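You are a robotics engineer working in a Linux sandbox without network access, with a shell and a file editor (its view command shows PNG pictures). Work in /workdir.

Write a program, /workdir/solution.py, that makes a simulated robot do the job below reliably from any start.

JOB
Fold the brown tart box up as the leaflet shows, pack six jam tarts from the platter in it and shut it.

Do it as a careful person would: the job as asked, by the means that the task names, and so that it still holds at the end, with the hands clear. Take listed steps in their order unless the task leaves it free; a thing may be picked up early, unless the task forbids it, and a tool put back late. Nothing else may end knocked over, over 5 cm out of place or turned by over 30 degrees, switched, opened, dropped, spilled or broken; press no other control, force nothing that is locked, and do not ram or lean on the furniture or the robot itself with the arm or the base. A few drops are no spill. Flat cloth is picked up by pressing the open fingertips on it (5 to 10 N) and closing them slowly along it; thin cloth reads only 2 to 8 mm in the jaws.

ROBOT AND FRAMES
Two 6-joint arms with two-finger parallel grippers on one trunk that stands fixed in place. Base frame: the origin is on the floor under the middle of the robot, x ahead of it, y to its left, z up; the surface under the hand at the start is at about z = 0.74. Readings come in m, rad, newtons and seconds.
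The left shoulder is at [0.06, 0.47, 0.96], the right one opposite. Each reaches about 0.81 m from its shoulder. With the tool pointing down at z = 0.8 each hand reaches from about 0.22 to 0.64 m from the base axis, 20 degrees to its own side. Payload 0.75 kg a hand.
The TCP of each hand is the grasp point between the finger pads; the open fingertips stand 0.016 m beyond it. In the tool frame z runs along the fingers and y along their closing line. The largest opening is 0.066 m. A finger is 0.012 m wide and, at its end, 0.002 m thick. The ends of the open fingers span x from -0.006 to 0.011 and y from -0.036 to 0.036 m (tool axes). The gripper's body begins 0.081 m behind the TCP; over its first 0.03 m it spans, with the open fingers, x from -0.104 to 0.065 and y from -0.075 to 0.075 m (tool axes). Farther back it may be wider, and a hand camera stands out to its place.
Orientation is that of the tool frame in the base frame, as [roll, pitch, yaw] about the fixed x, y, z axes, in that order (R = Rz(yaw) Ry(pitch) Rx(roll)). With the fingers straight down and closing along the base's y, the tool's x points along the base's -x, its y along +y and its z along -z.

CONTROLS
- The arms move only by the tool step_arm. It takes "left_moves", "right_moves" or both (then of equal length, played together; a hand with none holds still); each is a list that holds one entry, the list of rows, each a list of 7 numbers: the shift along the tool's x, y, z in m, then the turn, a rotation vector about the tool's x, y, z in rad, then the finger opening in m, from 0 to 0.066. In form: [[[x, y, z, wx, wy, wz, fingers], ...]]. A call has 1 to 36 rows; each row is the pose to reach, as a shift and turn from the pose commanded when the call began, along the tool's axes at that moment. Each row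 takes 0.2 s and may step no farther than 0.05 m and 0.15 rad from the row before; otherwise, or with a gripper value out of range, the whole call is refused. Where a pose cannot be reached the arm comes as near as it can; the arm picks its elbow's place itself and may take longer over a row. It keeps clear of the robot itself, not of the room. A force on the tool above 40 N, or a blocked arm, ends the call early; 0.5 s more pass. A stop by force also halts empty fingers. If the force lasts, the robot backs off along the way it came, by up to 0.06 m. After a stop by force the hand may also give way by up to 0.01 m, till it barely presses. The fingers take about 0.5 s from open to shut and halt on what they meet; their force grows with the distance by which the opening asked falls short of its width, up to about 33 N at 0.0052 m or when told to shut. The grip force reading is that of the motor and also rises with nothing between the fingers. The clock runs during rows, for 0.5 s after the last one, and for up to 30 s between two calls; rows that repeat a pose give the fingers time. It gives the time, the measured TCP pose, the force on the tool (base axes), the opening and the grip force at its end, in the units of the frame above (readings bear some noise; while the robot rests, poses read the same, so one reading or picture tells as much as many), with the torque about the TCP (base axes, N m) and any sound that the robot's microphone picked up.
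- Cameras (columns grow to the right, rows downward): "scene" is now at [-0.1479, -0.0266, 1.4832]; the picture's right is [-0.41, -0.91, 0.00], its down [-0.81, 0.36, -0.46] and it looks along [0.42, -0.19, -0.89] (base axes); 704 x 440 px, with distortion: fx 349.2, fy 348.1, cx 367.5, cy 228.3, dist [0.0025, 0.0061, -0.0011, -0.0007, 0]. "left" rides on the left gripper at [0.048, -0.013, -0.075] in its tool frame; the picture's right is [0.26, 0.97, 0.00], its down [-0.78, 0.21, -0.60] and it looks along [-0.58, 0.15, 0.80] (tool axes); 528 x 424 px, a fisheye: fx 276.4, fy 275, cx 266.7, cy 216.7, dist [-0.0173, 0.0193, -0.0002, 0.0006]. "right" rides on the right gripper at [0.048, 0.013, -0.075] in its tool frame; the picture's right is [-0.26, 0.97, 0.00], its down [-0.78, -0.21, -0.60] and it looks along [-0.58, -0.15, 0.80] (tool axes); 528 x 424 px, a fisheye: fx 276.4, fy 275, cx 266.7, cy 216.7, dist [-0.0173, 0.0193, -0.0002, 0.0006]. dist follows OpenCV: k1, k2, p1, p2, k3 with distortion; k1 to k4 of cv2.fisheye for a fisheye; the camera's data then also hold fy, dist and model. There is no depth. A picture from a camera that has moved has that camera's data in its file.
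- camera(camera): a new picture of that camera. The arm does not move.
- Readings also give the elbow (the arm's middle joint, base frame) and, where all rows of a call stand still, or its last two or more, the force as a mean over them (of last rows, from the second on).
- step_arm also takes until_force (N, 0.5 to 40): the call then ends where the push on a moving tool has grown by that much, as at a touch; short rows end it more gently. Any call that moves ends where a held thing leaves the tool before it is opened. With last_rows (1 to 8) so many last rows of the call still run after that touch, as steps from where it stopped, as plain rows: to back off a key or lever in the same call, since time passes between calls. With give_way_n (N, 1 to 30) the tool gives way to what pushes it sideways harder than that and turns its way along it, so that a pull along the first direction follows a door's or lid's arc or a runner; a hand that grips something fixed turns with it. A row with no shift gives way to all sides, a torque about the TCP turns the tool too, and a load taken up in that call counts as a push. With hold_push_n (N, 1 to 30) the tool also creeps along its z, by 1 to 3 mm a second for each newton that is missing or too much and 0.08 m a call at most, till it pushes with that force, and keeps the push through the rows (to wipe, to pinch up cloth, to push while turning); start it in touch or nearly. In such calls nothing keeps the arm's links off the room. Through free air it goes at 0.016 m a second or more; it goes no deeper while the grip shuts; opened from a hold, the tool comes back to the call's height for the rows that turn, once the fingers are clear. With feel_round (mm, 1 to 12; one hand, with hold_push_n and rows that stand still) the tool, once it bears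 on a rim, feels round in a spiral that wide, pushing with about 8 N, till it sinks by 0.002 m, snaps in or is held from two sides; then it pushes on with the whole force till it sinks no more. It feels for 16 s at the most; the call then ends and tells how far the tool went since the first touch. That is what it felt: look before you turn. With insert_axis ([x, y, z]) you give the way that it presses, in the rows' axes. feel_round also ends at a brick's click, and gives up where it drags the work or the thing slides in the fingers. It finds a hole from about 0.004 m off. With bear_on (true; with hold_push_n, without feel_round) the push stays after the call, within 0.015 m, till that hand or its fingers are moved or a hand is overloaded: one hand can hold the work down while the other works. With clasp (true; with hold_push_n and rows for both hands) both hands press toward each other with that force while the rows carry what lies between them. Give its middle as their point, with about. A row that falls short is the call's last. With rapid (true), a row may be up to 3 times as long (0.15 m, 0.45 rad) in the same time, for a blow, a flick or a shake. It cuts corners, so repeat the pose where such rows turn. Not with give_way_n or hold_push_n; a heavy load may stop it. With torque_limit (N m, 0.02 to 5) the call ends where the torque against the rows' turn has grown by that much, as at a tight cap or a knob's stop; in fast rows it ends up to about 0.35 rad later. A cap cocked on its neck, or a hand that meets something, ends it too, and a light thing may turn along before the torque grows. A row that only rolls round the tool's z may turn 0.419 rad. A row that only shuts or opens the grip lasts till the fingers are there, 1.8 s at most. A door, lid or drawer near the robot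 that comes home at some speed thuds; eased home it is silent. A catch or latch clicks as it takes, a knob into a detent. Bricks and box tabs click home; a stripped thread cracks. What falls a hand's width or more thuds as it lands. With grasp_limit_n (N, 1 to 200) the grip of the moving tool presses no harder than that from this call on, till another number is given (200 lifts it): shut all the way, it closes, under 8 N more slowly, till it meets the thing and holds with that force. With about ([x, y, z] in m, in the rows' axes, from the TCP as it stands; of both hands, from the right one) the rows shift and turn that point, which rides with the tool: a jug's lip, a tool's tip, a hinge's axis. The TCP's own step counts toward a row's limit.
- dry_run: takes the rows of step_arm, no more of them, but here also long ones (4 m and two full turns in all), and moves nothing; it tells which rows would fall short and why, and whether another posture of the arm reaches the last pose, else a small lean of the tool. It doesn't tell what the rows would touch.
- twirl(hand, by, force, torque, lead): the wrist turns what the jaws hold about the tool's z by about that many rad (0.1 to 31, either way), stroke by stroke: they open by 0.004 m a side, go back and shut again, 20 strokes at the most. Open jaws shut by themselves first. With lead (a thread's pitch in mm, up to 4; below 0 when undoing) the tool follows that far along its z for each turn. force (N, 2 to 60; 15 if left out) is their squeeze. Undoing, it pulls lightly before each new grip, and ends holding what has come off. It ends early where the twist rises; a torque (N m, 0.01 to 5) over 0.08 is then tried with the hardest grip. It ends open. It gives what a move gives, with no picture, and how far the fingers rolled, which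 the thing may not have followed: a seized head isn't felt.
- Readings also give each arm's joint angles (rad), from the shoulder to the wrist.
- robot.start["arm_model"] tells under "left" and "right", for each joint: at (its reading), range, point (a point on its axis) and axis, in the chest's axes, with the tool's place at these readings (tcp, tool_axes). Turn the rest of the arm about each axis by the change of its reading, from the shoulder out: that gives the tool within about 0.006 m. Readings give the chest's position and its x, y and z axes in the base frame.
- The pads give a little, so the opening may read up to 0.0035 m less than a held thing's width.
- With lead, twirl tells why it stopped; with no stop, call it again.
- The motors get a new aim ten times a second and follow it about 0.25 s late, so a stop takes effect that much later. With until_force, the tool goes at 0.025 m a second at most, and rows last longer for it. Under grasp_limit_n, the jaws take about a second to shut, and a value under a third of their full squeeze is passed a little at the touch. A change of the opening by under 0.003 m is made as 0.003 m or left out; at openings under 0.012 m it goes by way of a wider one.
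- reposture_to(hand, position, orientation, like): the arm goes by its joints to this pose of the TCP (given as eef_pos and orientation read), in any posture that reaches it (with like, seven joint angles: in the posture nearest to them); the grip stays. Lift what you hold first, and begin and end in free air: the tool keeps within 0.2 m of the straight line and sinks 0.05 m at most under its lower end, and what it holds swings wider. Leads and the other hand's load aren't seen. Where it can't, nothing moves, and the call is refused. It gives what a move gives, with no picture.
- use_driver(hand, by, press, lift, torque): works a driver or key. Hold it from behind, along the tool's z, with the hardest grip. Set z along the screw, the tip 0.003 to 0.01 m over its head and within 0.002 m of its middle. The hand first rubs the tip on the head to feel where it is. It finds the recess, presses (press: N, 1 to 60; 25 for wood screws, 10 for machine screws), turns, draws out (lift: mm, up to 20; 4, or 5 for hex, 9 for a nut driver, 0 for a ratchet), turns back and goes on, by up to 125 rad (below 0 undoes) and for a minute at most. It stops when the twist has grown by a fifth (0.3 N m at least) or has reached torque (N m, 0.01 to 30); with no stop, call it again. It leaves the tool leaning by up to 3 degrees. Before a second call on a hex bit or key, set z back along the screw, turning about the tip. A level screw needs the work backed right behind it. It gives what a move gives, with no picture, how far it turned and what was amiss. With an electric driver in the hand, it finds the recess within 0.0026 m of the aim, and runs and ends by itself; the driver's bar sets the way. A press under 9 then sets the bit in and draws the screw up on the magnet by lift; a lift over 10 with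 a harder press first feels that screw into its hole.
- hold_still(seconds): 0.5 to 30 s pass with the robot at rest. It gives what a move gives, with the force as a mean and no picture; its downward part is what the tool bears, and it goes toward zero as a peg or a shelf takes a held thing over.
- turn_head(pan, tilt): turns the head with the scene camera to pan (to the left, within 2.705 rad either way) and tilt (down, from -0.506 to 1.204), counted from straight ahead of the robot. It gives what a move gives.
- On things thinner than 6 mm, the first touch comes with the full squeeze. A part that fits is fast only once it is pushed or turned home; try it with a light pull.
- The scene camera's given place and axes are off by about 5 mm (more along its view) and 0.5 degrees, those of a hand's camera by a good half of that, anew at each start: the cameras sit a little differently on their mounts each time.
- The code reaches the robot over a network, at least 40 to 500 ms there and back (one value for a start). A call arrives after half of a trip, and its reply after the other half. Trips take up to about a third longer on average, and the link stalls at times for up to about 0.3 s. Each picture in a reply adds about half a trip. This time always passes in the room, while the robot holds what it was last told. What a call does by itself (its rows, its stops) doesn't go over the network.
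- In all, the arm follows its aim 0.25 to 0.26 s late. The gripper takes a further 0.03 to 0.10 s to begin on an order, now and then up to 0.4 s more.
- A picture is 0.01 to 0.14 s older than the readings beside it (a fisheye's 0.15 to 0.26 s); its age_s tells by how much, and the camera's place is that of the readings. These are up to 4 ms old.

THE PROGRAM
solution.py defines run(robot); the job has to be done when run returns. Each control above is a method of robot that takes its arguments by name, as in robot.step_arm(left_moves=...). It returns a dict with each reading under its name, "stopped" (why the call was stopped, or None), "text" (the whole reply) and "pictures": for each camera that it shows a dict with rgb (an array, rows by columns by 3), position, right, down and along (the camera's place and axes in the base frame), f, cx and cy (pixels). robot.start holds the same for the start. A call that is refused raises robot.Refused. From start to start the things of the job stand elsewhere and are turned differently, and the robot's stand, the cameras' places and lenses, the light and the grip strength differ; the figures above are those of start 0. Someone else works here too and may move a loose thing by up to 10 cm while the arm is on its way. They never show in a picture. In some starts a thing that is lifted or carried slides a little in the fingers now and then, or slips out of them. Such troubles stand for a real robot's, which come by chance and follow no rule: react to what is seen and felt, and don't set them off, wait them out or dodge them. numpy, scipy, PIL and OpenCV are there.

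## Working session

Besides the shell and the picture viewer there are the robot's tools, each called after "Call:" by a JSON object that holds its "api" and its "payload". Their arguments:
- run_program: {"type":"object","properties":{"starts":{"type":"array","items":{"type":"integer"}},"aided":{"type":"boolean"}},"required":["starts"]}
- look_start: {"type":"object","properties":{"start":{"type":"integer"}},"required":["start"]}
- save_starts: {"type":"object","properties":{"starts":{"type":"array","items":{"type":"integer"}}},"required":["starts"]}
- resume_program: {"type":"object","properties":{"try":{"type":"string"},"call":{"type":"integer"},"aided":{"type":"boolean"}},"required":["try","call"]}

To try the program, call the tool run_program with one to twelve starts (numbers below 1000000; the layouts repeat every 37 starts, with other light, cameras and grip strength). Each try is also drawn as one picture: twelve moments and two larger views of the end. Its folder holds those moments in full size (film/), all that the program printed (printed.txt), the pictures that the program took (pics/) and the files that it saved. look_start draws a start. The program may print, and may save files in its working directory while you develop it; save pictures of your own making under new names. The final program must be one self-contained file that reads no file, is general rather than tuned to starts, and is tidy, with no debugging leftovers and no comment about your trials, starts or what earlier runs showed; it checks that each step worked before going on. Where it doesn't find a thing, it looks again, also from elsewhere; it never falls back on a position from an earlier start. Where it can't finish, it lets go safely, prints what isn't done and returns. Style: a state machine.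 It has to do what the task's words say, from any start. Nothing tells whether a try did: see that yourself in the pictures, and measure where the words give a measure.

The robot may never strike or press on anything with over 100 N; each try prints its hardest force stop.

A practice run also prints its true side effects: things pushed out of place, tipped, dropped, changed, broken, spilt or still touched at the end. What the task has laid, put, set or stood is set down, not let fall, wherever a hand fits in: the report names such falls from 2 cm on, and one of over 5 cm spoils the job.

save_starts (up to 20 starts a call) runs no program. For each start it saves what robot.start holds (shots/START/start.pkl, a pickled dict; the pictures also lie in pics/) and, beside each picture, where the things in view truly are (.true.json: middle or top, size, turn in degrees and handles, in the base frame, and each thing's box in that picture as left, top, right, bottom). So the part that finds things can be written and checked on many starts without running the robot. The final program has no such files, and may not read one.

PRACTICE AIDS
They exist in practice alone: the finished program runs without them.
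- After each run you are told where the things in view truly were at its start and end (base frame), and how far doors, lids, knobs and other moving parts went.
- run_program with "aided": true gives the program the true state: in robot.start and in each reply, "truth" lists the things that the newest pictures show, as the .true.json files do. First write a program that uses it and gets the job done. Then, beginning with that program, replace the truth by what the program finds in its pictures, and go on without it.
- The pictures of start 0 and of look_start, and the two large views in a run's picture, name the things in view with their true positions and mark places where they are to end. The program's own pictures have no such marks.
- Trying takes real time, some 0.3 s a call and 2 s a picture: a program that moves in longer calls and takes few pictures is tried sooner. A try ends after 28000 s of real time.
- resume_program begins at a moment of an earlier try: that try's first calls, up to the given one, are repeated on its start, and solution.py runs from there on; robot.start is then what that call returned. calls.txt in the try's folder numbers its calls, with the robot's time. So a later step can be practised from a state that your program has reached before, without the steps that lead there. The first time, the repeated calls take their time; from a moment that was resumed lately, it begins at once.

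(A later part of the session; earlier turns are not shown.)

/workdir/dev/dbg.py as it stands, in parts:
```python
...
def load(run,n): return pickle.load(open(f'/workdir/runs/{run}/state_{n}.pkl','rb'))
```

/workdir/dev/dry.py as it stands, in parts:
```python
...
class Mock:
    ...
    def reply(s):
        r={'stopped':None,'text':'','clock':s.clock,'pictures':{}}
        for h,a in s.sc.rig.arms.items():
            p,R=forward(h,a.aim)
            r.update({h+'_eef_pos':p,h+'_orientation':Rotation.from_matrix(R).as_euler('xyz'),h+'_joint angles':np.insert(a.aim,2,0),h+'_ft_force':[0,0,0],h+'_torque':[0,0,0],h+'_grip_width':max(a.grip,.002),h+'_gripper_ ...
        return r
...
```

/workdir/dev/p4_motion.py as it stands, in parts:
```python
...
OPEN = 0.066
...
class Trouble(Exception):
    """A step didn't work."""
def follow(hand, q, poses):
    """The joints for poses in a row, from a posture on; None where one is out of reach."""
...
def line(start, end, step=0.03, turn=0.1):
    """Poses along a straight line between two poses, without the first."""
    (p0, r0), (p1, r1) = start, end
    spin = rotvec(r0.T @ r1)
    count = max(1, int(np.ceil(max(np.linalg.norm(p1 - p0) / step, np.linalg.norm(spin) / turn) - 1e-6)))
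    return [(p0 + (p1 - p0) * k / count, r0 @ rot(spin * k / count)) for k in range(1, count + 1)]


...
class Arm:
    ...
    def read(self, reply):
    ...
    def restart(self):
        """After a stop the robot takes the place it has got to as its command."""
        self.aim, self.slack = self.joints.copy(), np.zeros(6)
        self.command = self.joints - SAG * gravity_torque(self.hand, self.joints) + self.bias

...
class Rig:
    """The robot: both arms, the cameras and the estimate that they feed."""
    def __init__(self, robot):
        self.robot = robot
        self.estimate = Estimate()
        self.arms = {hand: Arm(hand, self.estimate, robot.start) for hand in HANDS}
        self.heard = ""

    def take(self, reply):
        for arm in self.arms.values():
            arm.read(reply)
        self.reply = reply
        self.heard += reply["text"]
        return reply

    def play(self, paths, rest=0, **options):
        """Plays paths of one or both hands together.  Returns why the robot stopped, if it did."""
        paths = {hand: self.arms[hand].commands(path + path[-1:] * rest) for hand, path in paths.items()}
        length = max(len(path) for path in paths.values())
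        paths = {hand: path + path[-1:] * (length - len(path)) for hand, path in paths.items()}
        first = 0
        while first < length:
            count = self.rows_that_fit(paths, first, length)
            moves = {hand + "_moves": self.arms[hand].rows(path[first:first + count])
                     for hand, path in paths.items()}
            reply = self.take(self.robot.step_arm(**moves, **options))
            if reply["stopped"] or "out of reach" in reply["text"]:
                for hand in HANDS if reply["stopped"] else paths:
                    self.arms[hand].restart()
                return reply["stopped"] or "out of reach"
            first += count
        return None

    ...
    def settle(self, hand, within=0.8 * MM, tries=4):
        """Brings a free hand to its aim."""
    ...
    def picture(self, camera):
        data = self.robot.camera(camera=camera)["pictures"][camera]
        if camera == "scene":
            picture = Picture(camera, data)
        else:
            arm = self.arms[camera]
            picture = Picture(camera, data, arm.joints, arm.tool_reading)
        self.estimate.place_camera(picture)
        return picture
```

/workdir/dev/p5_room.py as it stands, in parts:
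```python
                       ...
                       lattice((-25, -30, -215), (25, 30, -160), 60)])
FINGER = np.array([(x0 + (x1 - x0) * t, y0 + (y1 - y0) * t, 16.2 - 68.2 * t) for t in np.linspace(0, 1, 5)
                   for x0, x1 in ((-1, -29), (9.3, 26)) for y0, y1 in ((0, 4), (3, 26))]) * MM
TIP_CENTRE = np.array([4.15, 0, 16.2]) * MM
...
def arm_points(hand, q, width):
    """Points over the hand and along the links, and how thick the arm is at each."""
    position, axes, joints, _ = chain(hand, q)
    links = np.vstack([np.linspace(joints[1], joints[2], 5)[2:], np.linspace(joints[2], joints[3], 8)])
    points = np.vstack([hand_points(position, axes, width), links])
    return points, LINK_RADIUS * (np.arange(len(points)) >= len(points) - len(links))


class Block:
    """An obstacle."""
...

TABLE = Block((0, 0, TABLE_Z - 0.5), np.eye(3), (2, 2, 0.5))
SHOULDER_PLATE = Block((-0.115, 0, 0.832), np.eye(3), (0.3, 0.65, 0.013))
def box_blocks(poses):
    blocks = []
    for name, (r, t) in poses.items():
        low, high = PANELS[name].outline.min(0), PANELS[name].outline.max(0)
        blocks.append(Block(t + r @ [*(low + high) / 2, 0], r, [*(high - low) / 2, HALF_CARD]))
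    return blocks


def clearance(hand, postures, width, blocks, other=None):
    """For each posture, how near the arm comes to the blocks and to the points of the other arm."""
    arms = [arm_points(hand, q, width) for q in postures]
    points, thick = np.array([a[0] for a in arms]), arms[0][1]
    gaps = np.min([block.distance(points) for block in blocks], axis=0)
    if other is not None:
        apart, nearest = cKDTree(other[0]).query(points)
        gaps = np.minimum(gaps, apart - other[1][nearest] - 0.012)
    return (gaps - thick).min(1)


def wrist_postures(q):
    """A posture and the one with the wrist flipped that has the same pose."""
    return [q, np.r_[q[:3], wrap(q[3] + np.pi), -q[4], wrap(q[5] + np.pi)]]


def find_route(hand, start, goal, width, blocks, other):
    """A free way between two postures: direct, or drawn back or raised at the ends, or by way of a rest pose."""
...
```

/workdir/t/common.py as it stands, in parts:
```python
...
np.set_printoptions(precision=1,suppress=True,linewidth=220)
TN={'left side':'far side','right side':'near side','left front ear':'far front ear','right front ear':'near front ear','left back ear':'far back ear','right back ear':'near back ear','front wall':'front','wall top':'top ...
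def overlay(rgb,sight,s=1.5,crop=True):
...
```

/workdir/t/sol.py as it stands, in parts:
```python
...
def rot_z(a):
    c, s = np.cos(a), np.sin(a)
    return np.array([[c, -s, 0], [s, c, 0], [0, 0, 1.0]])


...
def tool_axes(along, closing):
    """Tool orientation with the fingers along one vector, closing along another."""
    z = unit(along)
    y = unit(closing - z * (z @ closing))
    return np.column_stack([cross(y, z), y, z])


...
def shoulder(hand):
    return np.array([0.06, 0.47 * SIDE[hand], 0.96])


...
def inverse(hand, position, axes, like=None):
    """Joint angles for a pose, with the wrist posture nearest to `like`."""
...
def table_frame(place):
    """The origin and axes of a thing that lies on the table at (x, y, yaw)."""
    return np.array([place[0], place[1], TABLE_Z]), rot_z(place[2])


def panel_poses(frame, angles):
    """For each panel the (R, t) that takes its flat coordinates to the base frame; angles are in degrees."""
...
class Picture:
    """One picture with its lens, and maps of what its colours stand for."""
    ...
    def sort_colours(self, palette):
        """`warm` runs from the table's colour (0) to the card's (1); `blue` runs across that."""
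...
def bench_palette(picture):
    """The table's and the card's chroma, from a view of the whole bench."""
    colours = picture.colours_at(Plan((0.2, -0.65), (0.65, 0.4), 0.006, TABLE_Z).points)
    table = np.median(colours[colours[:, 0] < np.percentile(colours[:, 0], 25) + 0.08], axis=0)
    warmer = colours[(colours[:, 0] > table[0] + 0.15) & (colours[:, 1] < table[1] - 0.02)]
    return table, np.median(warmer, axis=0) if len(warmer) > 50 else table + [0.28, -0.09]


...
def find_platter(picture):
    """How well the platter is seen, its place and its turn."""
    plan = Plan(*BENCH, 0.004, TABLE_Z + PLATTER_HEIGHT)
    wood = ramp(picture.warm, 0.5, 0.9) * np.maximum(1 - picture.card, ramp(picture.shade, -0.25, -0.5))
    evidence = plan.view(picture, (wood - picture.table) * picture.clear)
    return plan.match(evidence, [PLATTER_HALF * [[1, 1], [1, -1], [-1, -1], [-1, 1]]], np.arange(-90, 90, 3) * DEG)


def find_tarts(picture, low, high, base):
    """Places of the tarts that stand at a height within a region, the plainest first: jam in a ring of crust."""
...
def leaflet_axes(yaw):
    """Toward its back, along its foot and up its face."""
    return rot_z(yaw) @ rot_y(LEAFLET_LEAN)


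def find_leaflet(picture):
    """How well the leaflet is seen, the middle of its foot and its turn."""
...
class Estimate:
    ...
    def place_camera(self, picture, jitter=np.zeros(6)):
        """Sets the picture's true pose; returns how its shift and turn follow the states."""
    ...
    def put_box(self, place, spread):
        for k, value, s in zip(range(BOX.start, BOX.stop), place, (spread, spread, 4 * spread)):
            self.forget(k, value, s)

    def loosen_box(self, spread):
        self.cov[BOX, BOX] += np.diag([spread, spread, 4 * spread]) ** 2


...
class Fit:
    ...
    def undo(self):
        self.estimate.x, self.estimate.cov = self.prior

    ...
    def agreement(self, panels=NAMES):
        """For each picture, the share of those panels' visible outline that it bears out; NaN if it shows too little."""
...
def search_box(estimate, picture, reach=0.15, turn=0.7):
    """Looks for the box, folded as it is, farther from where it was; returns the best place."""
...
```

View /tmp/m.png

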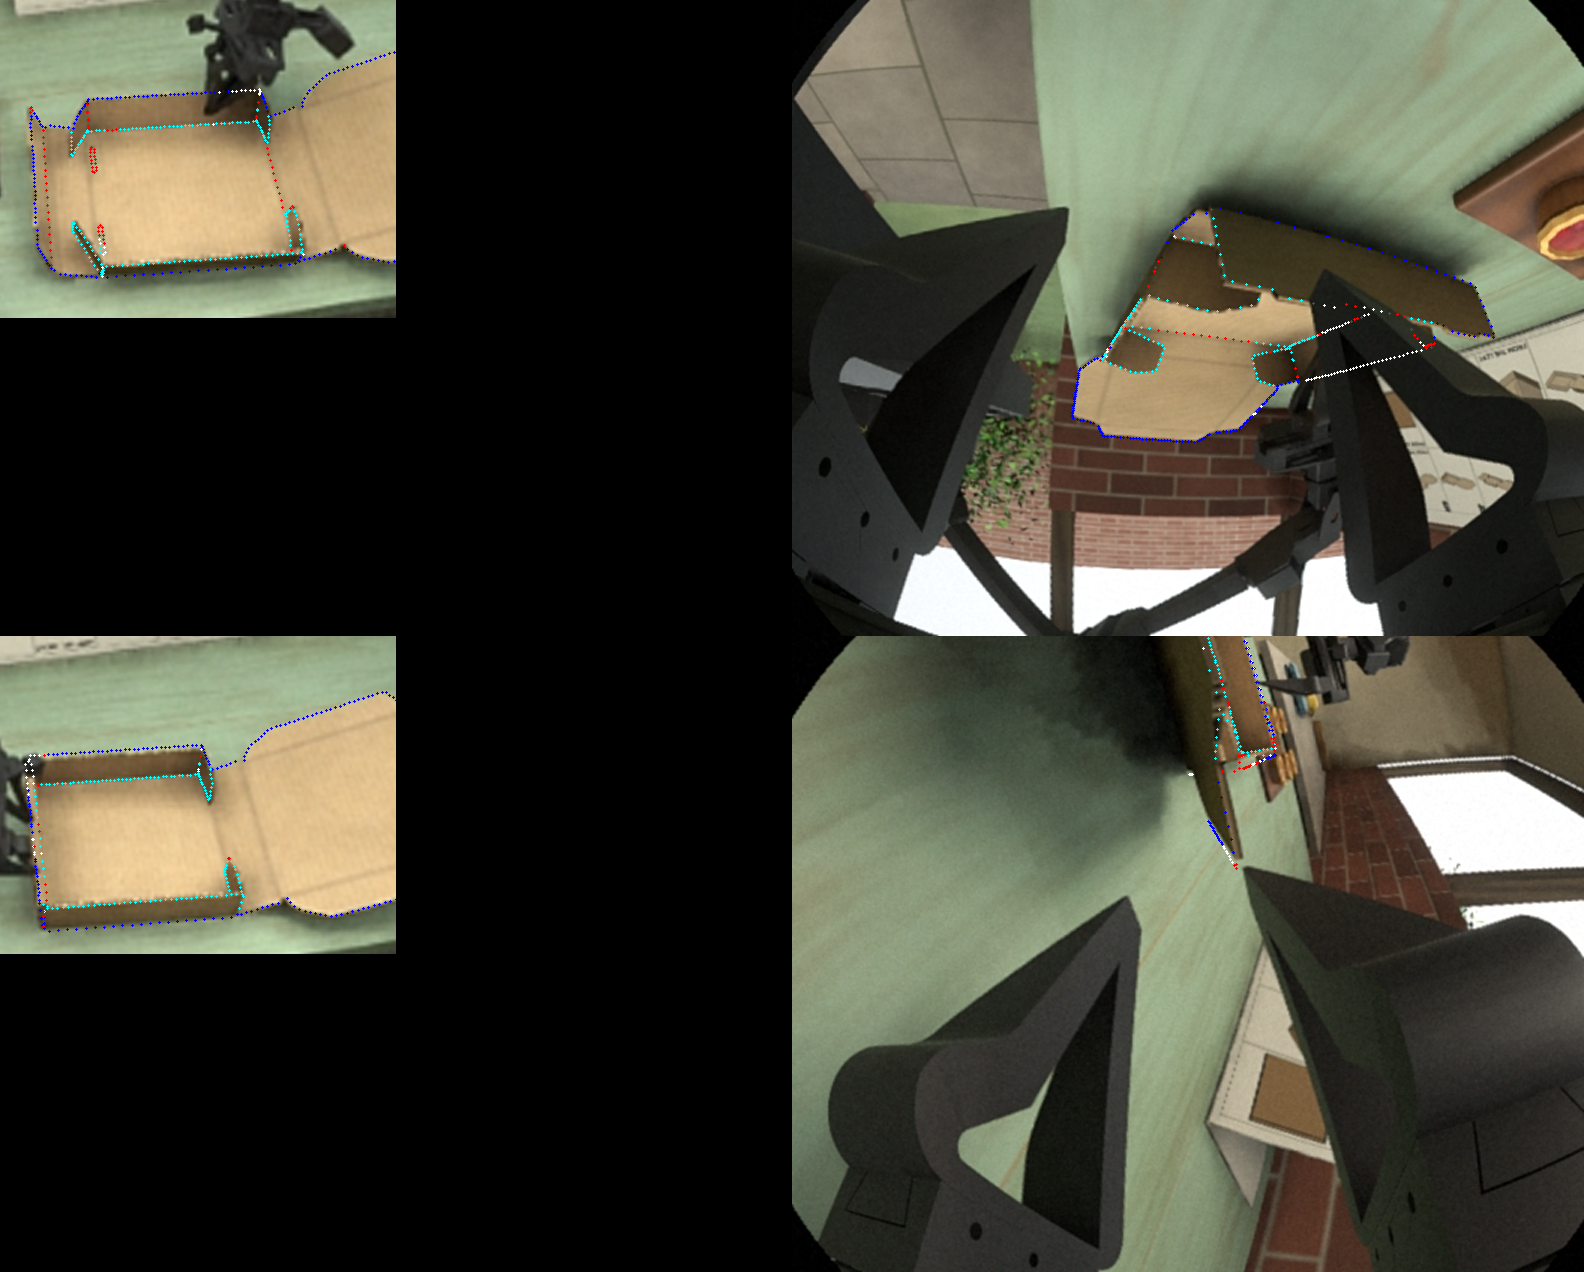

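```bash
cd /workdir; python - <<'EOF'
import pickle,numpy as np
L=pickle.load(open('t/layouts.pkl','rb'));print(L[3]['box'],L[3]['leaflet'])
EOF
for r in 107 109 110 111 116 117; do echo "== $r"; grep -v "^==\|look\|aided" runs/${r}_*/printed.txt | sed 's/far front ear/ffe/g; s/near front ear/nfe/g; s/near back ear/nbe/g; s/far back ear/fbe/g; s/near side/ns/g; s/far side/fs/g; s/ tilt 0//; s/  */ /g; s/ \(back\|lid\|flap\|nbe\|fbe\)=[-0-9.]*//g' | cut -c1-200 | head -12; done
```

```text
([0.439, -0.214], -0.12217304763960307) (array([ 0.74 , -0.266]), np.float64(-0.024434609527920592))
== 107
258 422s held in [101.3 -35.5 14.2] w 1.8 sq 32.8 F [-1. -0. 18.] 
263 431s start in [-131.8 166.7 25. ] w 66.0 sq 0.1 F [-2. 3. 1.] 
265 433s (19, 3, 75) B [-67. 151. 40.] want [-66. 151. 42.] in [-130.4 137.6 30.8] w 66.0 sq 0.1 F [0. 4. 0.] fs=74.7 nfe=63.3 inner=58.6 top=1.2 front=23.1 ffe=66.7 ns=72.9 box=[0.408, -0.209] -5.0
267 435s (32, 5, 84) B [-67. 135. 49.] want [-66. 135. 50.] in [-126.3 111.2 32.2] w 66.0 sq 0.1 F [-1. 7. 1.] nfe=63.3 fs=74.7 inner=75.7 top=4.2 front=34.0 ns=72.9 ffe=66.7 box=[0.408, -0.209] -5.0
269 438s (60, 6, 87) B [-68. 107. 54.] want [-65. 106. 57.] in [-120.5 76.7 27.9] w 66.0 sq 0.1 F [-4. 8. 4.] nfe=77.2 fs=74.7 ns=68.6 inner=87.5 top=6.8 front=58.9 ffe=78.7 box=[0.408, -0.209] -5.0
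272 441s (61, 6, 87) B [-69. 103. 54.] want [-62. 105. 57.] in [-101.6 83.6 36.3] w 42.5 sq 0.9 F [-1. -3. 1.] nfe=81.8 fs=90.1 inner=89.3 top=7.7 ns=79.1 front=60.6 ffe=87.8 box=[0.408, -0.21] -4.0
274 444s (90, 6, 88) B [-67. 76. 54.] want [-62. 78. 54.] in [-100.7 56.5 36.9] w 42.5 sq 0.9 F [-5. 7. 5.] nfe=90.5 fs=90.3 ns=80.7 inner=87.8 top=7.2 front=90.3 ffe=89.8 box=[0.408, -0.21] -4.0
276 446s (90, 12, 102) B [-66. 73. 49.] want [-62. 77. 47.] in [-100.2 52.9 33.9] w 42.5 sq 1.2 F [ 1. -3. 6.] nfe=88.8 fs=90.4 ns=80.9 inner=102.9 top=9.1 front=86.7 ffe=89.4 box=[0.408, -0.21] -4.0
278 448s (90, 25, 108) B [-67. 70. 47.] want [-62. 78. 39.] in [-100.3 52.7 35.2] w 39.5 sq 0.4 F [-2. 2. 8.] nfe=88.9 fs=90.5 ns=81.6 inner=106.4 top=9.1 front=87.0 ffe=89.4 box=[0.408, -0.21] -5.0
279 448s scene in [-100.3 52.7 35.2] w 39.5 sq 0.4 F [-2. 2. 8.] nfe=88.9 fs=90.5 ns=81.7 inner=106.8 top=9.1 front=87.1 box=[0.408, -0.21] -5.0
== 109
278 448s (18, 24, 62) B [-64. 73. 50.] want [-62. 76. 45.] in [-119.1 51.1 32.5] w 61.7 sq 1.4 F [ 2. -6. 4.] fs=90.5 nfe=88.6 ns=80.9 inner=101.3 top=8.7 front=85.4 box=[0.408, -0.21] -5.0
280 452s (22, 18, 66) B [-67. 72. 49.] want [-62. 76. 44.] in [-119.7 97.5 21.1] w 65.0 sq 1.7 F [ 1. -5. 3.] nfe=88.6 fs=90.6 ns=80.8 top=8.7 inner=101.1 front=85.5 box=[0.408, -0.209] -5.0
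282 455s (26, 14, 66) B [-68. 70. 47.] want [-62. 77. 43.] in [-60.2 128.9 19.2] w 65.3 sq 2.5 F [-2. 1. 8.] nfe=88.8 fs=90.6 top=8.7 front=86.7 inner=105.3 ns=81.5 box=[0.408, -0.209] -5.0
284 458s (27, 14, 34) B [-66. 75. 42.] want [-62. 78. 41.] in [-62. 106. 27.1] w 34.5 sq 0.5 F [-3. 4. 5.] nfe=89.5 fs=90.6 top=9.2 inner=114.1 front=89.6 ns=82.3 box=[0.409, -0.207] -6.0
286 460s (15, 130, 22) B [-65. 76. 36.] want [-62. 83. 30.] in [-64.8 100.8 26.2] w 26.7 sq 10.1 F [-5. 5. 12.] nfe=89.5 fs=90.7 top=12.7 inner=119.0 front=89.8 ns=83.3 box=[0.409, -0.207] -6.0
288 464s (30, 135, 13) B [-66. 79. 32.] want [-62. 90. 25.] in [-65.6 100.8 27. ] w 22.0 sq 9.4 F [-4. 4. 11.] nfe=89.7 fs=90.7 top=19.2 inner=124.6 front=90.2 ns=85.1 box=[0.409, -0.207] -6.0
290 466s (57, 123, 5) B [-66. 83. 29.] want [-62. 94. 21.] in [-66.2 100.5 26.8] w 17.7 sq 9.1 F [-3. 6. 8.] nfe=89.8 fs=90.7 top=27.3 inner=126.3 front=90.5 ns=86.1 box=[0.409, -0.207] -6.0
292 468s squeeze in [-66.2 100.5 26.7] w 17.5 sq 9.7 F [-2. 2. 9.] nfe=89.8 fs=90.7 top=27.7 inner=126.7 front=90.5 ns=86.4 box=[0.409, -0.207] -6.0
293 468s scene in [-66.2 100.5 26.7] w 17.5 sq 9.7 F [-2. 2. 9.] nfe=89.9 fs=90.7 top=27.7 inner=126.7 front=90.5 ns=86.4 box=[0.409, -0.207] -6.0
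== 110
294 471s firm in [-66.4 100.8 26.7] w 9.5 sq 32.6 F [-1. 0. 7.] fs=90.8 top=48.8 inner=125.1 front=90.7 ns=87.2 ffe=90.1 box=[0.409, -0.206] -6.0
296 474s let go in [118.4 -56.1 79.6] w 25.7 sq 0.2 F [ 0. 1. -2.] top=53.2 inner=123.2 front=90.7 fs=90.8 ns=87.3 ffe=90.0 box=[0.409, -0.207] -7.0
right 1 reach 0.561 q4 1.28..1.40 margin [2.39 0.32 0.67 2.85 0.79 2.16] gaps [150.44 91.34 165.21 225.71 113.87 228.76 161.8 108.31] other 23
right 1 reach 0.561 q4 -1.40..-1.28 margin [2.39 0.32 0.67 0.11 0.43 0.78] gaps [150.44 91.34 165.21 225.71 113.87 228.76 161.8 108.31] other 23
right -1 reach 0.555 q4 1.26..1.38 margin [2.4 0.34 0.72 2.85 0.81 0.79] gaps [153.31 91.34 186.39 261.3 118.38 264.41 182.1 109.24] other 23
right -1 reach 0.555 q4 -1.38..-1.26 margin [2.4 0.34 0.72 0.11 0.45 2.14] gaps [153.31 91.34 186.39 261.3 118.38 264.41 182.1 109.24] other 23
303 482s over in [52.7 97.6 56.4] w 16.8 sq 0.0 F [-4. -4. 0.] nfe=90.0 top=55.6 ffe=90.0 inner=122.2 front=90.7 ns=87.3 fs=90.8 box=[0.409, -0.208] -7.0 tilt 1
305 486s light in [-66.1 103.4 26.9] w 12.5 sq 6.3 F [-2. 4. 0.] nfe=89.8 top=45.8 ffe=89.8 inner=121.6 front=90.4 ns=87.1 fs=87.1 box=[0.409, -0.205] -7.0
307 488s press 20 in [53.7 97.3 49.2] w 15.8 sq 0.0 F [-1. -3. 18.] nfe=89.6 ffe=89.6 top=49.8 inner=119.3 front=90.0 ns=87.2 fs=87.2 box=[0.409, -0.205] -7.0
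309 490s press 35 in [58.9 94.9 47.3] w 16.5 sq 0.1 F [ 0. -2. 20.] nfe=90.1 ffe=89.9 top=59.8 inner=114.7 front=90.4 ns=87.4 fs=87.6 box=[0.41, -0.205] -7.0
311 492s press 50 in [44.9 79.7 6.4] w 16.8 sq 0.0 F [-2. -2. 1.] nfe=89.7 ffe=89.7 inner=115.6 front=90.1 top=60.6 fs=87.7 ns=87.7 box=[0.411, -0.206] -6.0
== 111
305 485s over [48.4 97.1 57.6] in [ 53.3 100.3 57. ] w 11.8 sq 0.1 F [-3. -4. -0.] nfe=90.0 top=56.0 inner=122.1 front=90.7 ns=87.3 fs=90.8 box=[0.409, -0.208] -7.0 tilt 1
307 488s light in [-66.2 101.5 27. ] w 9.5 sq 18.2 F [-1. 3. 0.] nfe=89.9 top=52.0 inner=122.4 front=90.6 ns=87.2 fs=87.2 box=[0.409, -0.206] -7.0 tilt 1
309 490s press 12 [48.9 97.9 50.9] in [ 53.7 101. 50.3] w 11.5 sq 0.1 F [-3. -2. 9.] nfe=89.9 top=53.6 inner=121.6 front=90.6 ns=87.3 fs=87.4 box=[0.409, -0.206] -7.0 tilt 1
311 492s press 22 [48.8 97.9 50.7] in [ 53.7 100.9 50.2] w 11.5 sq 0.1 F [ 2. 1. 14.] nfe=89.9 top=54.5 inner=121.1 front=90.6 ns=87.4 fs=87.5 box=[0.409, -0.206] -7.0 tilt 1
313 493s press 30 [48.8 97.5 50.6] in [ 53.7 100.6 50.1] w 11.5 sq 0.2 F [ 0. -1. 19.] nfe=89.9 top=55.7 inner=120.8 front=90.6 ns=87.5 fs=87.6 box=[0.409, -0.206] -7.0
315 495s press 37 [49. 97.7 50.6] in [ 53.9 100.7 50.1] w 11.5 sq 0.1 F [ 1. 1. 21.] nfe=90.0 top=56.7 inner=120.4 front=90.6 ns=87.5 fs=87.6 box=[0.409, -0.206] -7.0
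317 496s press 44 [49. 97.4 50.4] in [ 53.9 100.5 49.9] w 11.5 sq 0.1 F [ 4. 3. 26.] top=57.9 inner=119.9 front=90.6 ns=87.6 fs=87.6 box=[0.409, -0.206] -7.0
319 498s press 50 [49. 97.2 50.3] in [ 53.9 100.3 49.8] w 11.5 sq 0.0 F [ 4. 3. 30.] nfe=90.0 top=59.6 inner=119.1 front=90.6 ns=87.6 fs=87.7 box=[0.409, -0.206] -7.0
== 116
331 deep [-47.3 88.9 13.5] w 38.5 sq 0.1 F [ 1. -2. 0.] [89.1, 91.8, 67.5, 89.3] [0.409, -0.207] -6.0 0
333 26 [-48.4 89. 12.2] w 26.5 sq 0.1 F [ 1. -1. -0.] [88.8, 93.1, 66.0, 89.4] [0.409, -0.206] -7.0 0
335 lifted [51.3 98.7 59.7] w 11.8 sq 0.0 F [ 5. 4. -1.] [88.0, 74.1, 84.8, 87.8] [0.409, -0.206] -7.0 0
337 firm [-50.5 98.2 11.2] w 8.5 sq 28.4 F [ 2. -4. -0.] [89.8, 73.1, 107.1, 88.2] [0.407, -0.202] -7.0 4
339 press 25 [43.2 85.8 23.5] w 11.8 sq 0.0 F [0. 0. 1.] [89.8, 73.7, 106.6, 88.3] [0.407, -0.202] -7.0 5
341 press 42 [41.6 78.6 9.3] w 11.8 sq 0.1 F [ 0. -0. 2.] [89.8, 73.9, 106.4, 88.3] [0.408, -0.201] -6.0 5
343 open [-50. 97.6 9.1] w 14.5 sq 0.8 F [-3. 6. 1.] [89.6, 72.9, 105.7, 88.3] [0.409, -0.199] -5.0 0
345 press [40.3 76.7 4.6] w 11.5 sq 0.1 F [1. 2. 9.] [89.6, 72.9, 105.7, 88.3] [0.409, -0.2] -5.0 0
348 lifted [ 50.4 95.1 100.3] w 11.8 sq 0.0 F [ 0. 0. -2.] [89.6, 72.9, 105.7, 88.3] [0.409, -0.2] -5.0 0
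== 117
 ! 353 step_arm ['heard: click, click']
354 press 15 [47.8 94.5 48.4] w 11.2 sq 0.0 F [-3. -2. 14.] [89.5, 81.7, 97.3, 88.7] [0.409, -0.2] -5.0 0
356 press 25 [47.9 94.7 48.2] w 11.0 sq 0.1 F [-2. -1. 22.] [89.4, 82.5, 96.5, 88.7] [0.409, -0.2] -5.0 0
358 press 35 [48.1 94.6 47.8] w 11.0 sq 0.0 F [-1. 0. 27.] [89.5, 87.2, 93.4, 88.9] [0.409, -0.2] -5.0 0
360 press 48 [48.2 94.4 47. ] w 10.7 sq 0.0 F [-1. 0. 35.] [89.6, 91.8, 88.8, 89.3] [0.409, -0.2] -5.0 0
362 lifted [ 50.2 96.1 111.6] w 11.8 sq 0.1 F [ 2. 0. -2.] [89.3, 90.8, 88.2, 89.4] [0.409, -0.2] -5.0 0
366 548s held in [-94.5 61.6 21.4] w 2.0 sq 17.7 F [ 0. -1. 16.] 
375 561s open in [ 119.3 -299.9 71.8] w 27.8 sq 0.0 F [-1. -0. -2.] ns=89.3 inner=88.2 top=90.8 front=89.3 box=[0.406, -0.199] -4.0
377 563s grip in [ 119.3 -294.9 84. ] w 1.8 sq 32.5 F [ 2. -1. -0.] ns=89.3 inner=88.2 top=90.8 front=89.3 box=[0.406, -0.199] -4.0
379 565s {'back': 45} in [ 118.1 -255.8 145.2] w 1.8 sq 33.0 F [ 5. -2. -1.] ns=89.3 far wing=-0.6 inner=88.2 top=90.8 front=89.3 box=[0.406, -0.199] -5.0
381 569s {'far wing': 70} in [ 102.7 -240.2 163.9] w 2.0 sq 33.1 F [ 5. -2. 1.] ns=89.3 far wing=66.9 inner=88.2 top=90.8 front=89.3 box=[0.406, -0.199] -4.0 tilt 1
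383 572s {'far wing': 130} in [ 77. -243.8 161. ] w 2.0 sq 32.8 F [ 4. -3. 1.] nfe=89.5 ns=89.3 far wing=126.5 inner=88.2 top=90.8 front=89.3 box=[0.406, -0.199] -5.0 tilt 1
```

```bash
cd /workdir; python - <<'EOF'
s=open('dev/p4_motion.py').read()
s=s.replace('''        self.heard = ""

    def take''','''        self.heard = ""
        self.stops = 0
        table, card = bench_palette(Picture("scene", robot.start["pictures"]["scene"]))
        tables = {camera: bench_palette(Picture(camera, data))[0] for camera, data in robot.start["pictures"].items()}
        self.palettes = {camera: (own, own + card - table) for camera, own in tables.items()}

    def take''').replace('''        self.reply = reply
        self.heard += reply["text"]
''','''        self.heard += reply["text"]
''').replace('''                for hand in HANDS if reply["stopped"] else paths:
''','''                self.stops += 1
                for hand in HANDS if reply["stopped"] else paths:
''').replace('''        self.estimate.place_camera(picture)
        return picture
''','''        picture.sort_colours(self.palettes[camera])
        self.estimate.place_camera(picture)
        return picture

    def turn_head(self, toward):
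        """Turns the scene camera to a spot on the table."""
        pan = float(np.arctan2(toward[1], toward[0] + 0.15))
        tilt = float(np.arctan2(0.74, np.hypot(toward[1], toward[0] + 0.15)))
        self.take(self.robot.turn_head(pan=pan, tilt=min(tilt, 1.2)))
''')
open('src/f_motion.py','w').write(s)

s=open('dev/p5_room.py').read()
s=s.replace('''FINGER = np.array([(x0 + (x1 - x0) * t, y0 + (y1 - y0) * t, 16.2 - 68.2 * t) for t in np.linspace(0, 1, 5)
''','''FINGER = np.array([(x0 + (x1 - x0) * t, y0 + (y1 - y0) * t, 16.2 - 68.2 * t) for t in (0, 0.15, 0.3, 0.5, 0.75, 1)
''').replace('''TABLE = Block(''','''class Tart:
    """A tart that stands at a spot, as an obstacle."""

    def __init__(self, spot):
        self.spot = spot

    def distance(self, points):
        offset = points - self.spot - TART_HEIGHT / 2 * EZ
        beyond = np.stack([np.hypot(offset[..., 0], offset[..., 1]) - TART_RADIUS,
                           abs(offset[..., 2]) - TART_HEIGHT / 2], -1)
        return np.linalg.norm(np.maximum(beyond, 0), axis=-1) + np.minimum(beyond.max(-1), 0)


TABLE = Block(''').replace('''def clearance(hand, postures, width, blocks, other=None):
    """For each posture, how near the arm comes to the blocks and to the points of the other arm."""
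    arms = [arm_points(hand, q, width) for q in postures]
''','''def box_points(poses):
    """Points along the edges of the box's panels."""
    return np.vstack([EDGE_POINT[EDGE_PANEL == i][::3] @ poses[name][0].T + poses[name][1]
                      for i, name in enumerate(NAMES)])


def clearance(hand, postures, width, blocks, other=None):
    """For each posture, how near the arm comes to the blocks and to the points of the other arm."""
    arms = [arm_points(hand, q, w) for q, w in zip(postures, np.broadcast_to(width, len(postures)))]
''')
open('src/g_room.py','w').write(s)
EOF
cat > src/h_holds.py <<'EOF'
# ---------------------------------------------------------------- holds
# A hold is a place of the hand in the box's frame: in mm and degrees, with z counted from the table.

PIN = 32            # the push that pins the card to the table; friction in the joints takes about 12 N of it
FIRM = 200          # the hardest grip
REACH = 0.597       # from the shoulder to the wrist
BASE = table_frame((0, 0, 0))


def sind(angle):
    return np.sin(angle * DEG)


def cosd(angle):
    return np.cos(angle * DEG)


def heading(angle):
    return np.array([cosd(angle), sind(angle)])


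def steps(start, end, size):
    """Even steps from one value to another, without the first."""
    return np.linspace(start, end, max(1, int(np.ceil(abs(end - start) / size - 1e-9))) + 1)[1:]


def blend(start, end, count):
    """Even steps from one row of values to another, both included."""
    return np.linspace(np.array(start, float), np.array(end, float), count + 1)


class Hold:
    def __init__(self, point, along, closing, width, finger=0, grip=None, push=0):
        """`point` is the end of the pad ahead (1) or behind (-1) along `closing`, or the middle (0).

        `grip` is the opening asked for, if not `width`; `push` is a force, or just its downward part."""
        self.axes = tool_axes(np.asarray(along, float), np.asarray(closing, float))
        self.middle = np.asarray(point, float) - finger * width / 2 * self.axes[:, 1]
        self.width = width
        self.grip = width if grip is None else grip
        self.push = push

    def pose(self, frame, turned):
        axes = frame[1] @ self.axes * [turned, turned, 1]
        return frame[0] + frame[1] @ self.middle * MM - axes @ TIP_CENTRE, axes

    def but(self, **changes):
        hold = copy.copy(self)
        vars(hold).update(changes)
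        return hold

    def moved(self, shift):
        return self.but(middle=self.middle + shift)

    def drawn_back(self, distance):
        return self.moved(-distance * self.axes[:, 2]).but(push=0)

    def opened(self, width):
        return self.but(width=width, grip=width, push=0)

    def swung(self, pivot, axis, angle):
        turn = rot(axis * angle * DEG)
        return self.but(axes=turn @ self.axes, middle=pivot + turn @ (self.middle - pivot))


class Seam:
    """The upright plane across a crease that lies on the table: u runs outward from the crease."""

    def __init__(self, x, y, out, length=0.0):
        self.origin, self.out, self.length = np.array([x, y, 0.0]), np.asarray(out, float), length

    def point(self, u, z):
        return self.origin + u * self.out + z * EZ

    def toward(self, angle):
        return cosd(angle) * self.out + sind(angle) * EZ

    def hold(self, u, z, lean, width, **options):
        """The inner fingertip at (u, z), with the hand leaning inward."""
        return Hold(self.point(u, z), self.toward(lean - 90), self.toward(lean), width, -1, **options)

    def on_flap(self, angle, radius, crease=None, **options):
        """The fingers shut on the faces of the flap, with their ends at a radius from the crease."""
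        crease = self.point(0, 1.5) if crease is None else crease
        return Hold(crease + radius * self.toward(angle), -self.toward(angle), self.toward(angle - 90), 3,
                    grip=0, **options)


def on_panel(name, angles, point, along, **options):
    """The fingers shut on the faces of a panel; the point and their direction are given as it lies flat."""
    r, t = panel_poses((np.zeros(3), np.eye(3)), angles)[name]
    return Hold(r @ point + t / MM, r @ along, r @ EZ, 3, grip=0, **options)


def leaning(out, side):
    """Axes for fingers that close along y, with the wrist leaning out over the front and toward the near side."""
    turn = rot(-out * DEG * EX)
    return -(cosd(side) * turn @ EZ - sind(side) * EX), turn @ EY


class Reach:
    """The holds that outline a piece of work for one hand, and the ways round that the hand may take."""

    def __init__(self, hand, holds, ways=(1, -1)):
        self.hand, self.holds, self.ways = hand, holds, ways

    def posture(self, frame, blocks, other=None, near=None, spare=0.0, gap=0.004):
        """The way round and the posture in which the hand gets through best: (score, turned, joints) or None."""
        hand, best = self.hand, None
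        for turned in self.ways:
            corners = [hold.pose(frame, turned) for hold in self.holds]
            if max(np.linalg.norm(p - WRIST_TO_TCP * r[:, 2] - shoulder(hand)) for p, r in corners) > REACH - spare:
                continue
            poses, widths = corners[:1], [self.holds[0].width * MM]
            for a, b, hold in zip(corners, corners[1:], self.holds[1:]):
                poses += line(a, b, 0.06, 0.18)
                widths += [hold.width * MM] * (len(poses) - len(widths))
            for q in wrist_postures(inverse(hand, *poses[0])):
                path = follow(hand, q, poses)
                if path is None or (np.array(path)[:, 4] * np.sign(q[4])).min() < 0.18 + 4 * spare:
                    continue
                slack, room = min(map(joint_margin, path)), clearance(hand, path, widths, blocks, other).min()
                if slack > 0.02 + 4 * spare and room > gap + spare:
                    score = min(slack, 0.3) + 10 * min(room, 0.035) - 0.1 * abs(np.array(path)[:, 3]).max()
                    score -= 0 if near is None else 0.04 * abs(q - near).max()
                    if best is None or score > best[0]:
                        best = (score, turned, q)
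        return best


class Work:
    """One hand at one piece of work."""

    def __init__(self, scene, reach, frame=None, blocks=None):
        self.scene, self.rig, self.hand = scene, scene.rig, reach.hand
        self.arm = self.rig.arms[self.hand]
        self.frame = scene.frame if frame is None else frame
        blocks = scene.obstacles if blocks is None else blocks
        other = scene.other_arm(self.hand)
        best = (reach.posture(self.frame, blocks, other, self.arm.aimed_joints)
                or reach.posture(self.frame, blocks, other, self.arm.aimed_joints, gap=-0.004))
        if best is None:
            raise Trouble(f"the {self.hand} hand can't work there")
        _, self.turned, self.posture = best
        self.last = reach.holds[0]

    @property
    def width(self):
        return self.arm.width / MM

    def fingertip(self, finger=0):
        """Where the end of a pad truly is."""
        position, axes = self.arm.pose
        tip = position + axes @ (TIP_CENTRE + finger * self.turned * self.arm.width / 2 * EY)
        return (tip - self.frame[0]) @ self.frame[1] / MM

    def approach(self, hold, look=True):
        """Travels to a hold in free air, and looks at the box from there."""
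        goal = inverse(self.hand, *hold.pose(self.frame, self.turned), self.posture)
        self.scene.travel(self.hand, goal, hold.grip * MM)
        self.last = hold
        if look:
            self.look()

    def look(self, spread=2 * MM):
        self.scene.look(self.hand, spread)
        frame = self.scene.frame
        if np.linalg.norm(frame[0] - self.frame[0]) + 0.2 * np.linalg.norm(frame[1][0] - self.frame[1][0]) > 0.04:
            raise Trouble("the box isn't where it was")
        self.frame = frame

    def path(self, holds, step):
        poses, extras, last = [], [], self.arm.aimed_pose
        for hold in holds:
            poses += line(last, hold.pose(self.frame, self.turned), step, 0.12)
            push = hold.push if np.isscalar(hold.push) else self.frame[1] @ hold.push
            extras += [(hold.grip * MM, push)] * (len(poses) - len(extras))
            last = poses[-1]
        joints = follow(self.hand, self.arm.aimed_joints, poses)
        if joints is None:
            raise Trouble(f"the {self.hand} hand can't reach its work")
        return [(q, *extra) for q, extra in zip(joints, extras)]

    def do(self, holds, squeeze=FIRM, rest=1, step=0.025):
        """Goes through the holds.  Returns False if it stopped because a held thing left the fingers."""
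        stopped = self.rig.play({self.hand: self.path(holds, step)}, rest, grasp_limit_n=squeeze)
        self.last = holds[-1]
        if stopped and "left the tool" not in stopped:
            raise Trouble(f"the {self.hand} hand was stopped ({stopped})")
        return not stopped

    def carry(self, holds, squeeze=FIRM, rest=1, step=0.025):
        """Goes through holds in which the fingers have to keep what they hold."""
        if not self.do(holds, squeeze, rest, step):
            raise Trouble(f"the {self.hand} hand lost its hold")

    def arrive(self, hold):
        """Goes to a hold that touches nothing, exactly."""
        self.do([hold])
        self.rig.settle(self.hand)

    def take_card(self, hold):
        """Shuts the fingers on a panel that stands between them."""
        self.do([hold.but(push=0)] * 4)
        if not 0.8 < self.width < 6:
            raise Trouble(f"the {self.hand} hand missed the card")

    def let_go(self, width=24, distance=70):
        hold = self.last.opened(width)
        ease = [self.last.but(push=self.last.push / 2), self.last.but(push=0)] if np.any(self.last.push) else []
        self.do(ease + [hold] * 3 + [hold.drawn_back(distance)], rest=2)

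    def lift_off(self, distance=80):
        """Takes the push off fingertips that press on something, and draws them back."""
        self.do([self.last.but(push=self.last.push / 2), self.last.moved(4 * EZ).but(push=0),
                 self.last.moved(4 * EZ).drawn_back(distance)], rest=2)
EOF
cat > src/i_scene.py <<'EOF'
# ---------------------------------------------------------------- what stands on the table

PARK = {hand: inverse(hand, np.array([0.30, 0.47 * SIDE[hand], 1.07]), DOWN) for hand in HANDS}
GAZES = ((0.42, -0.14), (0.42, -0.4), (0.42, 0.12))         # spots on the bench that the head turns to


class Scene:
    """The box, the things around it, and the ways between them."""

    def __init__(self, robot):
        self.rig = Rig(robot)
        self.estimate = self.rig.estimate
        self.platter = self.leaflet = None
        self.tarts = []
        self.steady = None      # the left hand's work while it holds the box down, and the count of stops before it

    @property
    def frame(self):
        return table_frame(self.estimate.place)

    @property
    def angles(self):
        return self.estimate.angles

    @property
    def things(self):
        return [thing for thing in (self.platter, self.leaflet) if thing] + [Tart(spot) for spot in self.tarts]

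    @property
    def obstacles(self):
        return [SHOULDER_PLATE] + self.things

    def in_box_frame(self, point):
        origin, axes = self.frame
        return (point - origin) @ axes / MM

    def other_arm(self, hand):
        arm = self.rig.arms[OTHER[hand]]
        return arm_points(arm.hand, arm.true_joints, arm.width)

    def travel(self, hand, goal, grip=None):
        arm = self.rig.arms[hand]
        blocks = self.obstacles + [TABLE] + box_blocks(self.estimate.poses())
        route = find_route(hand, arm.aimed_joints, goal, max(arm.width, grip or 0), blocks, self.other_arm(hand))
        stopped = self.rig.play({hand: [(q, grip, 0) for q in route]}, rest=2, grasp_limit_n=FIRM)
        if stopped:
            raise Trouble(f"the {hand} hand was stopped on its way ({stopped})")

    def park(self, *hands):
        if "left" in hands:
            self.let_box_go()
        for hand in hands:
            if abs(self.rig.arms[hand].aimed_joints - PARK[hand]).max() > 0.2:
                self.travel(hand, PARK[hand], OPEN)

    def let_box_go(self):
        if self.steady:
            (work, _), self.steady = self.steady, None
            work.lift_off(90)

    def withdraw(self):
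        """Lets go of everything and draws both hands back, whatever they were doing."""
        self.steady = None
        for hand in HANDS[::-1]:
            arm = self.rig.arms[hand]
            position, axes = arm.pose
            if position[2] > TABLE_Z + 0.14 and arm.squeeze < 2:
                continue
            arm.restart()
            grip = min(OPEN, arm.width + 0.018)
            path = [(arm.aimed_joints, grip, 0)] * 3
            for shift in (0.02 * EZ - 0.07 * axes[:, 2], -0.07 * axes[:, 2], 0.06 * EZ, 0.02 * EZ):
                way = follow(hand, arm.aimed_joints, line((position, axes), (position + shift, axes), 0.015))
                if way:
                    path += [(q, grip, 0) for q in way]
                    break
            for _ in range(2):
                if not self.rig.play({hand: path}, rest=2, grasp_limit_n=FIRM):
                    break

    def see_things(self, picture):
        """Places the platter, its tarts and the leaflet, as far as a picture shows them plainly."""
        score, centre, yaw = find_platter(picture)
        if score > 0.55:
            self.platter = Block((*centre, TABLE_Z), rot_z(yaw), (*PLATTER_HALF, PLATTER_HEIGHT))
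            spots = find_tarts(picture, centre - 0.17, centre + 0.17, TABLE_Z + PLATTER_HEIGHT)
            self.tarts = [spot for spot in spots if self.platter.distance(spot) < 0.005][:6]
        score, foot, yaw = find_leaflet(picture)
        if score > 0.25:
            axes, (width, height) = leaflet_axes(yaw), LEAFLET_SIZE
            self.leaflet = Block((*foot, TABLE_Z) + axes @ (0.045, 0, height / 2), axes,
                                 (0.05, width / 2 + 0.005, height / 2 + 0.005))

    def look(self, hand=None, spread=2 * MM):
        """Brings the box's place and folds up to date; it may have been pushed by about `spread`."""
        self.estimate.loosen_box(spread)
        pictures = [self.rig.picture(camera) for camera in ("scene", hand) if camera]
        fit = self.match(pictures)
        for gaze in GAZES:
            if fit:
                break
            self.withdraw()
            self.park(*HANDS)
            self.rig.turn_head(gaze)
            fit = self.match([self.rig.picture("scene")])
            self.rig.turn_head(GAZES[0])
            if fit and hand:
                raise Trouble("the box was out of sight")
        if not fit:
            raise Trouble("the box can't be found")
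        return fit

    def match(self, pictures):
        """Fits the box where it is expected, or else where the scene picture shows it; None if neither does."""
        estimate = self.estimate
        fit = Fit(estimate, pictures)
        if fit.agreement()[0] > 0.7:
            return fit
        first = fit.agreement()[0]
        fit.undo()
        expected = estimate.x.copy(), estimate.cov.copy()
        estimate.put_box(search_box(estimate, pictures[0]), 5 * MM)
        if Fit(estimate, pictures).agreement()[0] > max(0.6, np.nan_to_num(first) + 0.15):
            return Fit(estimate, pictures)
        estimate.x, estimate.cov = expected
        return Fit(estimate, pictures) if first > 0.5 else None

    def expect(self, **folds):
        """Notes what was done to folds: for each, the angle that it should rest at and by how much that may miss."""
        for fold, (angle, spread) in folds.items():
            self.estimate.expect(fold.replace("_", " "), angle, spread)
EOF
```

```text
(no output)
```

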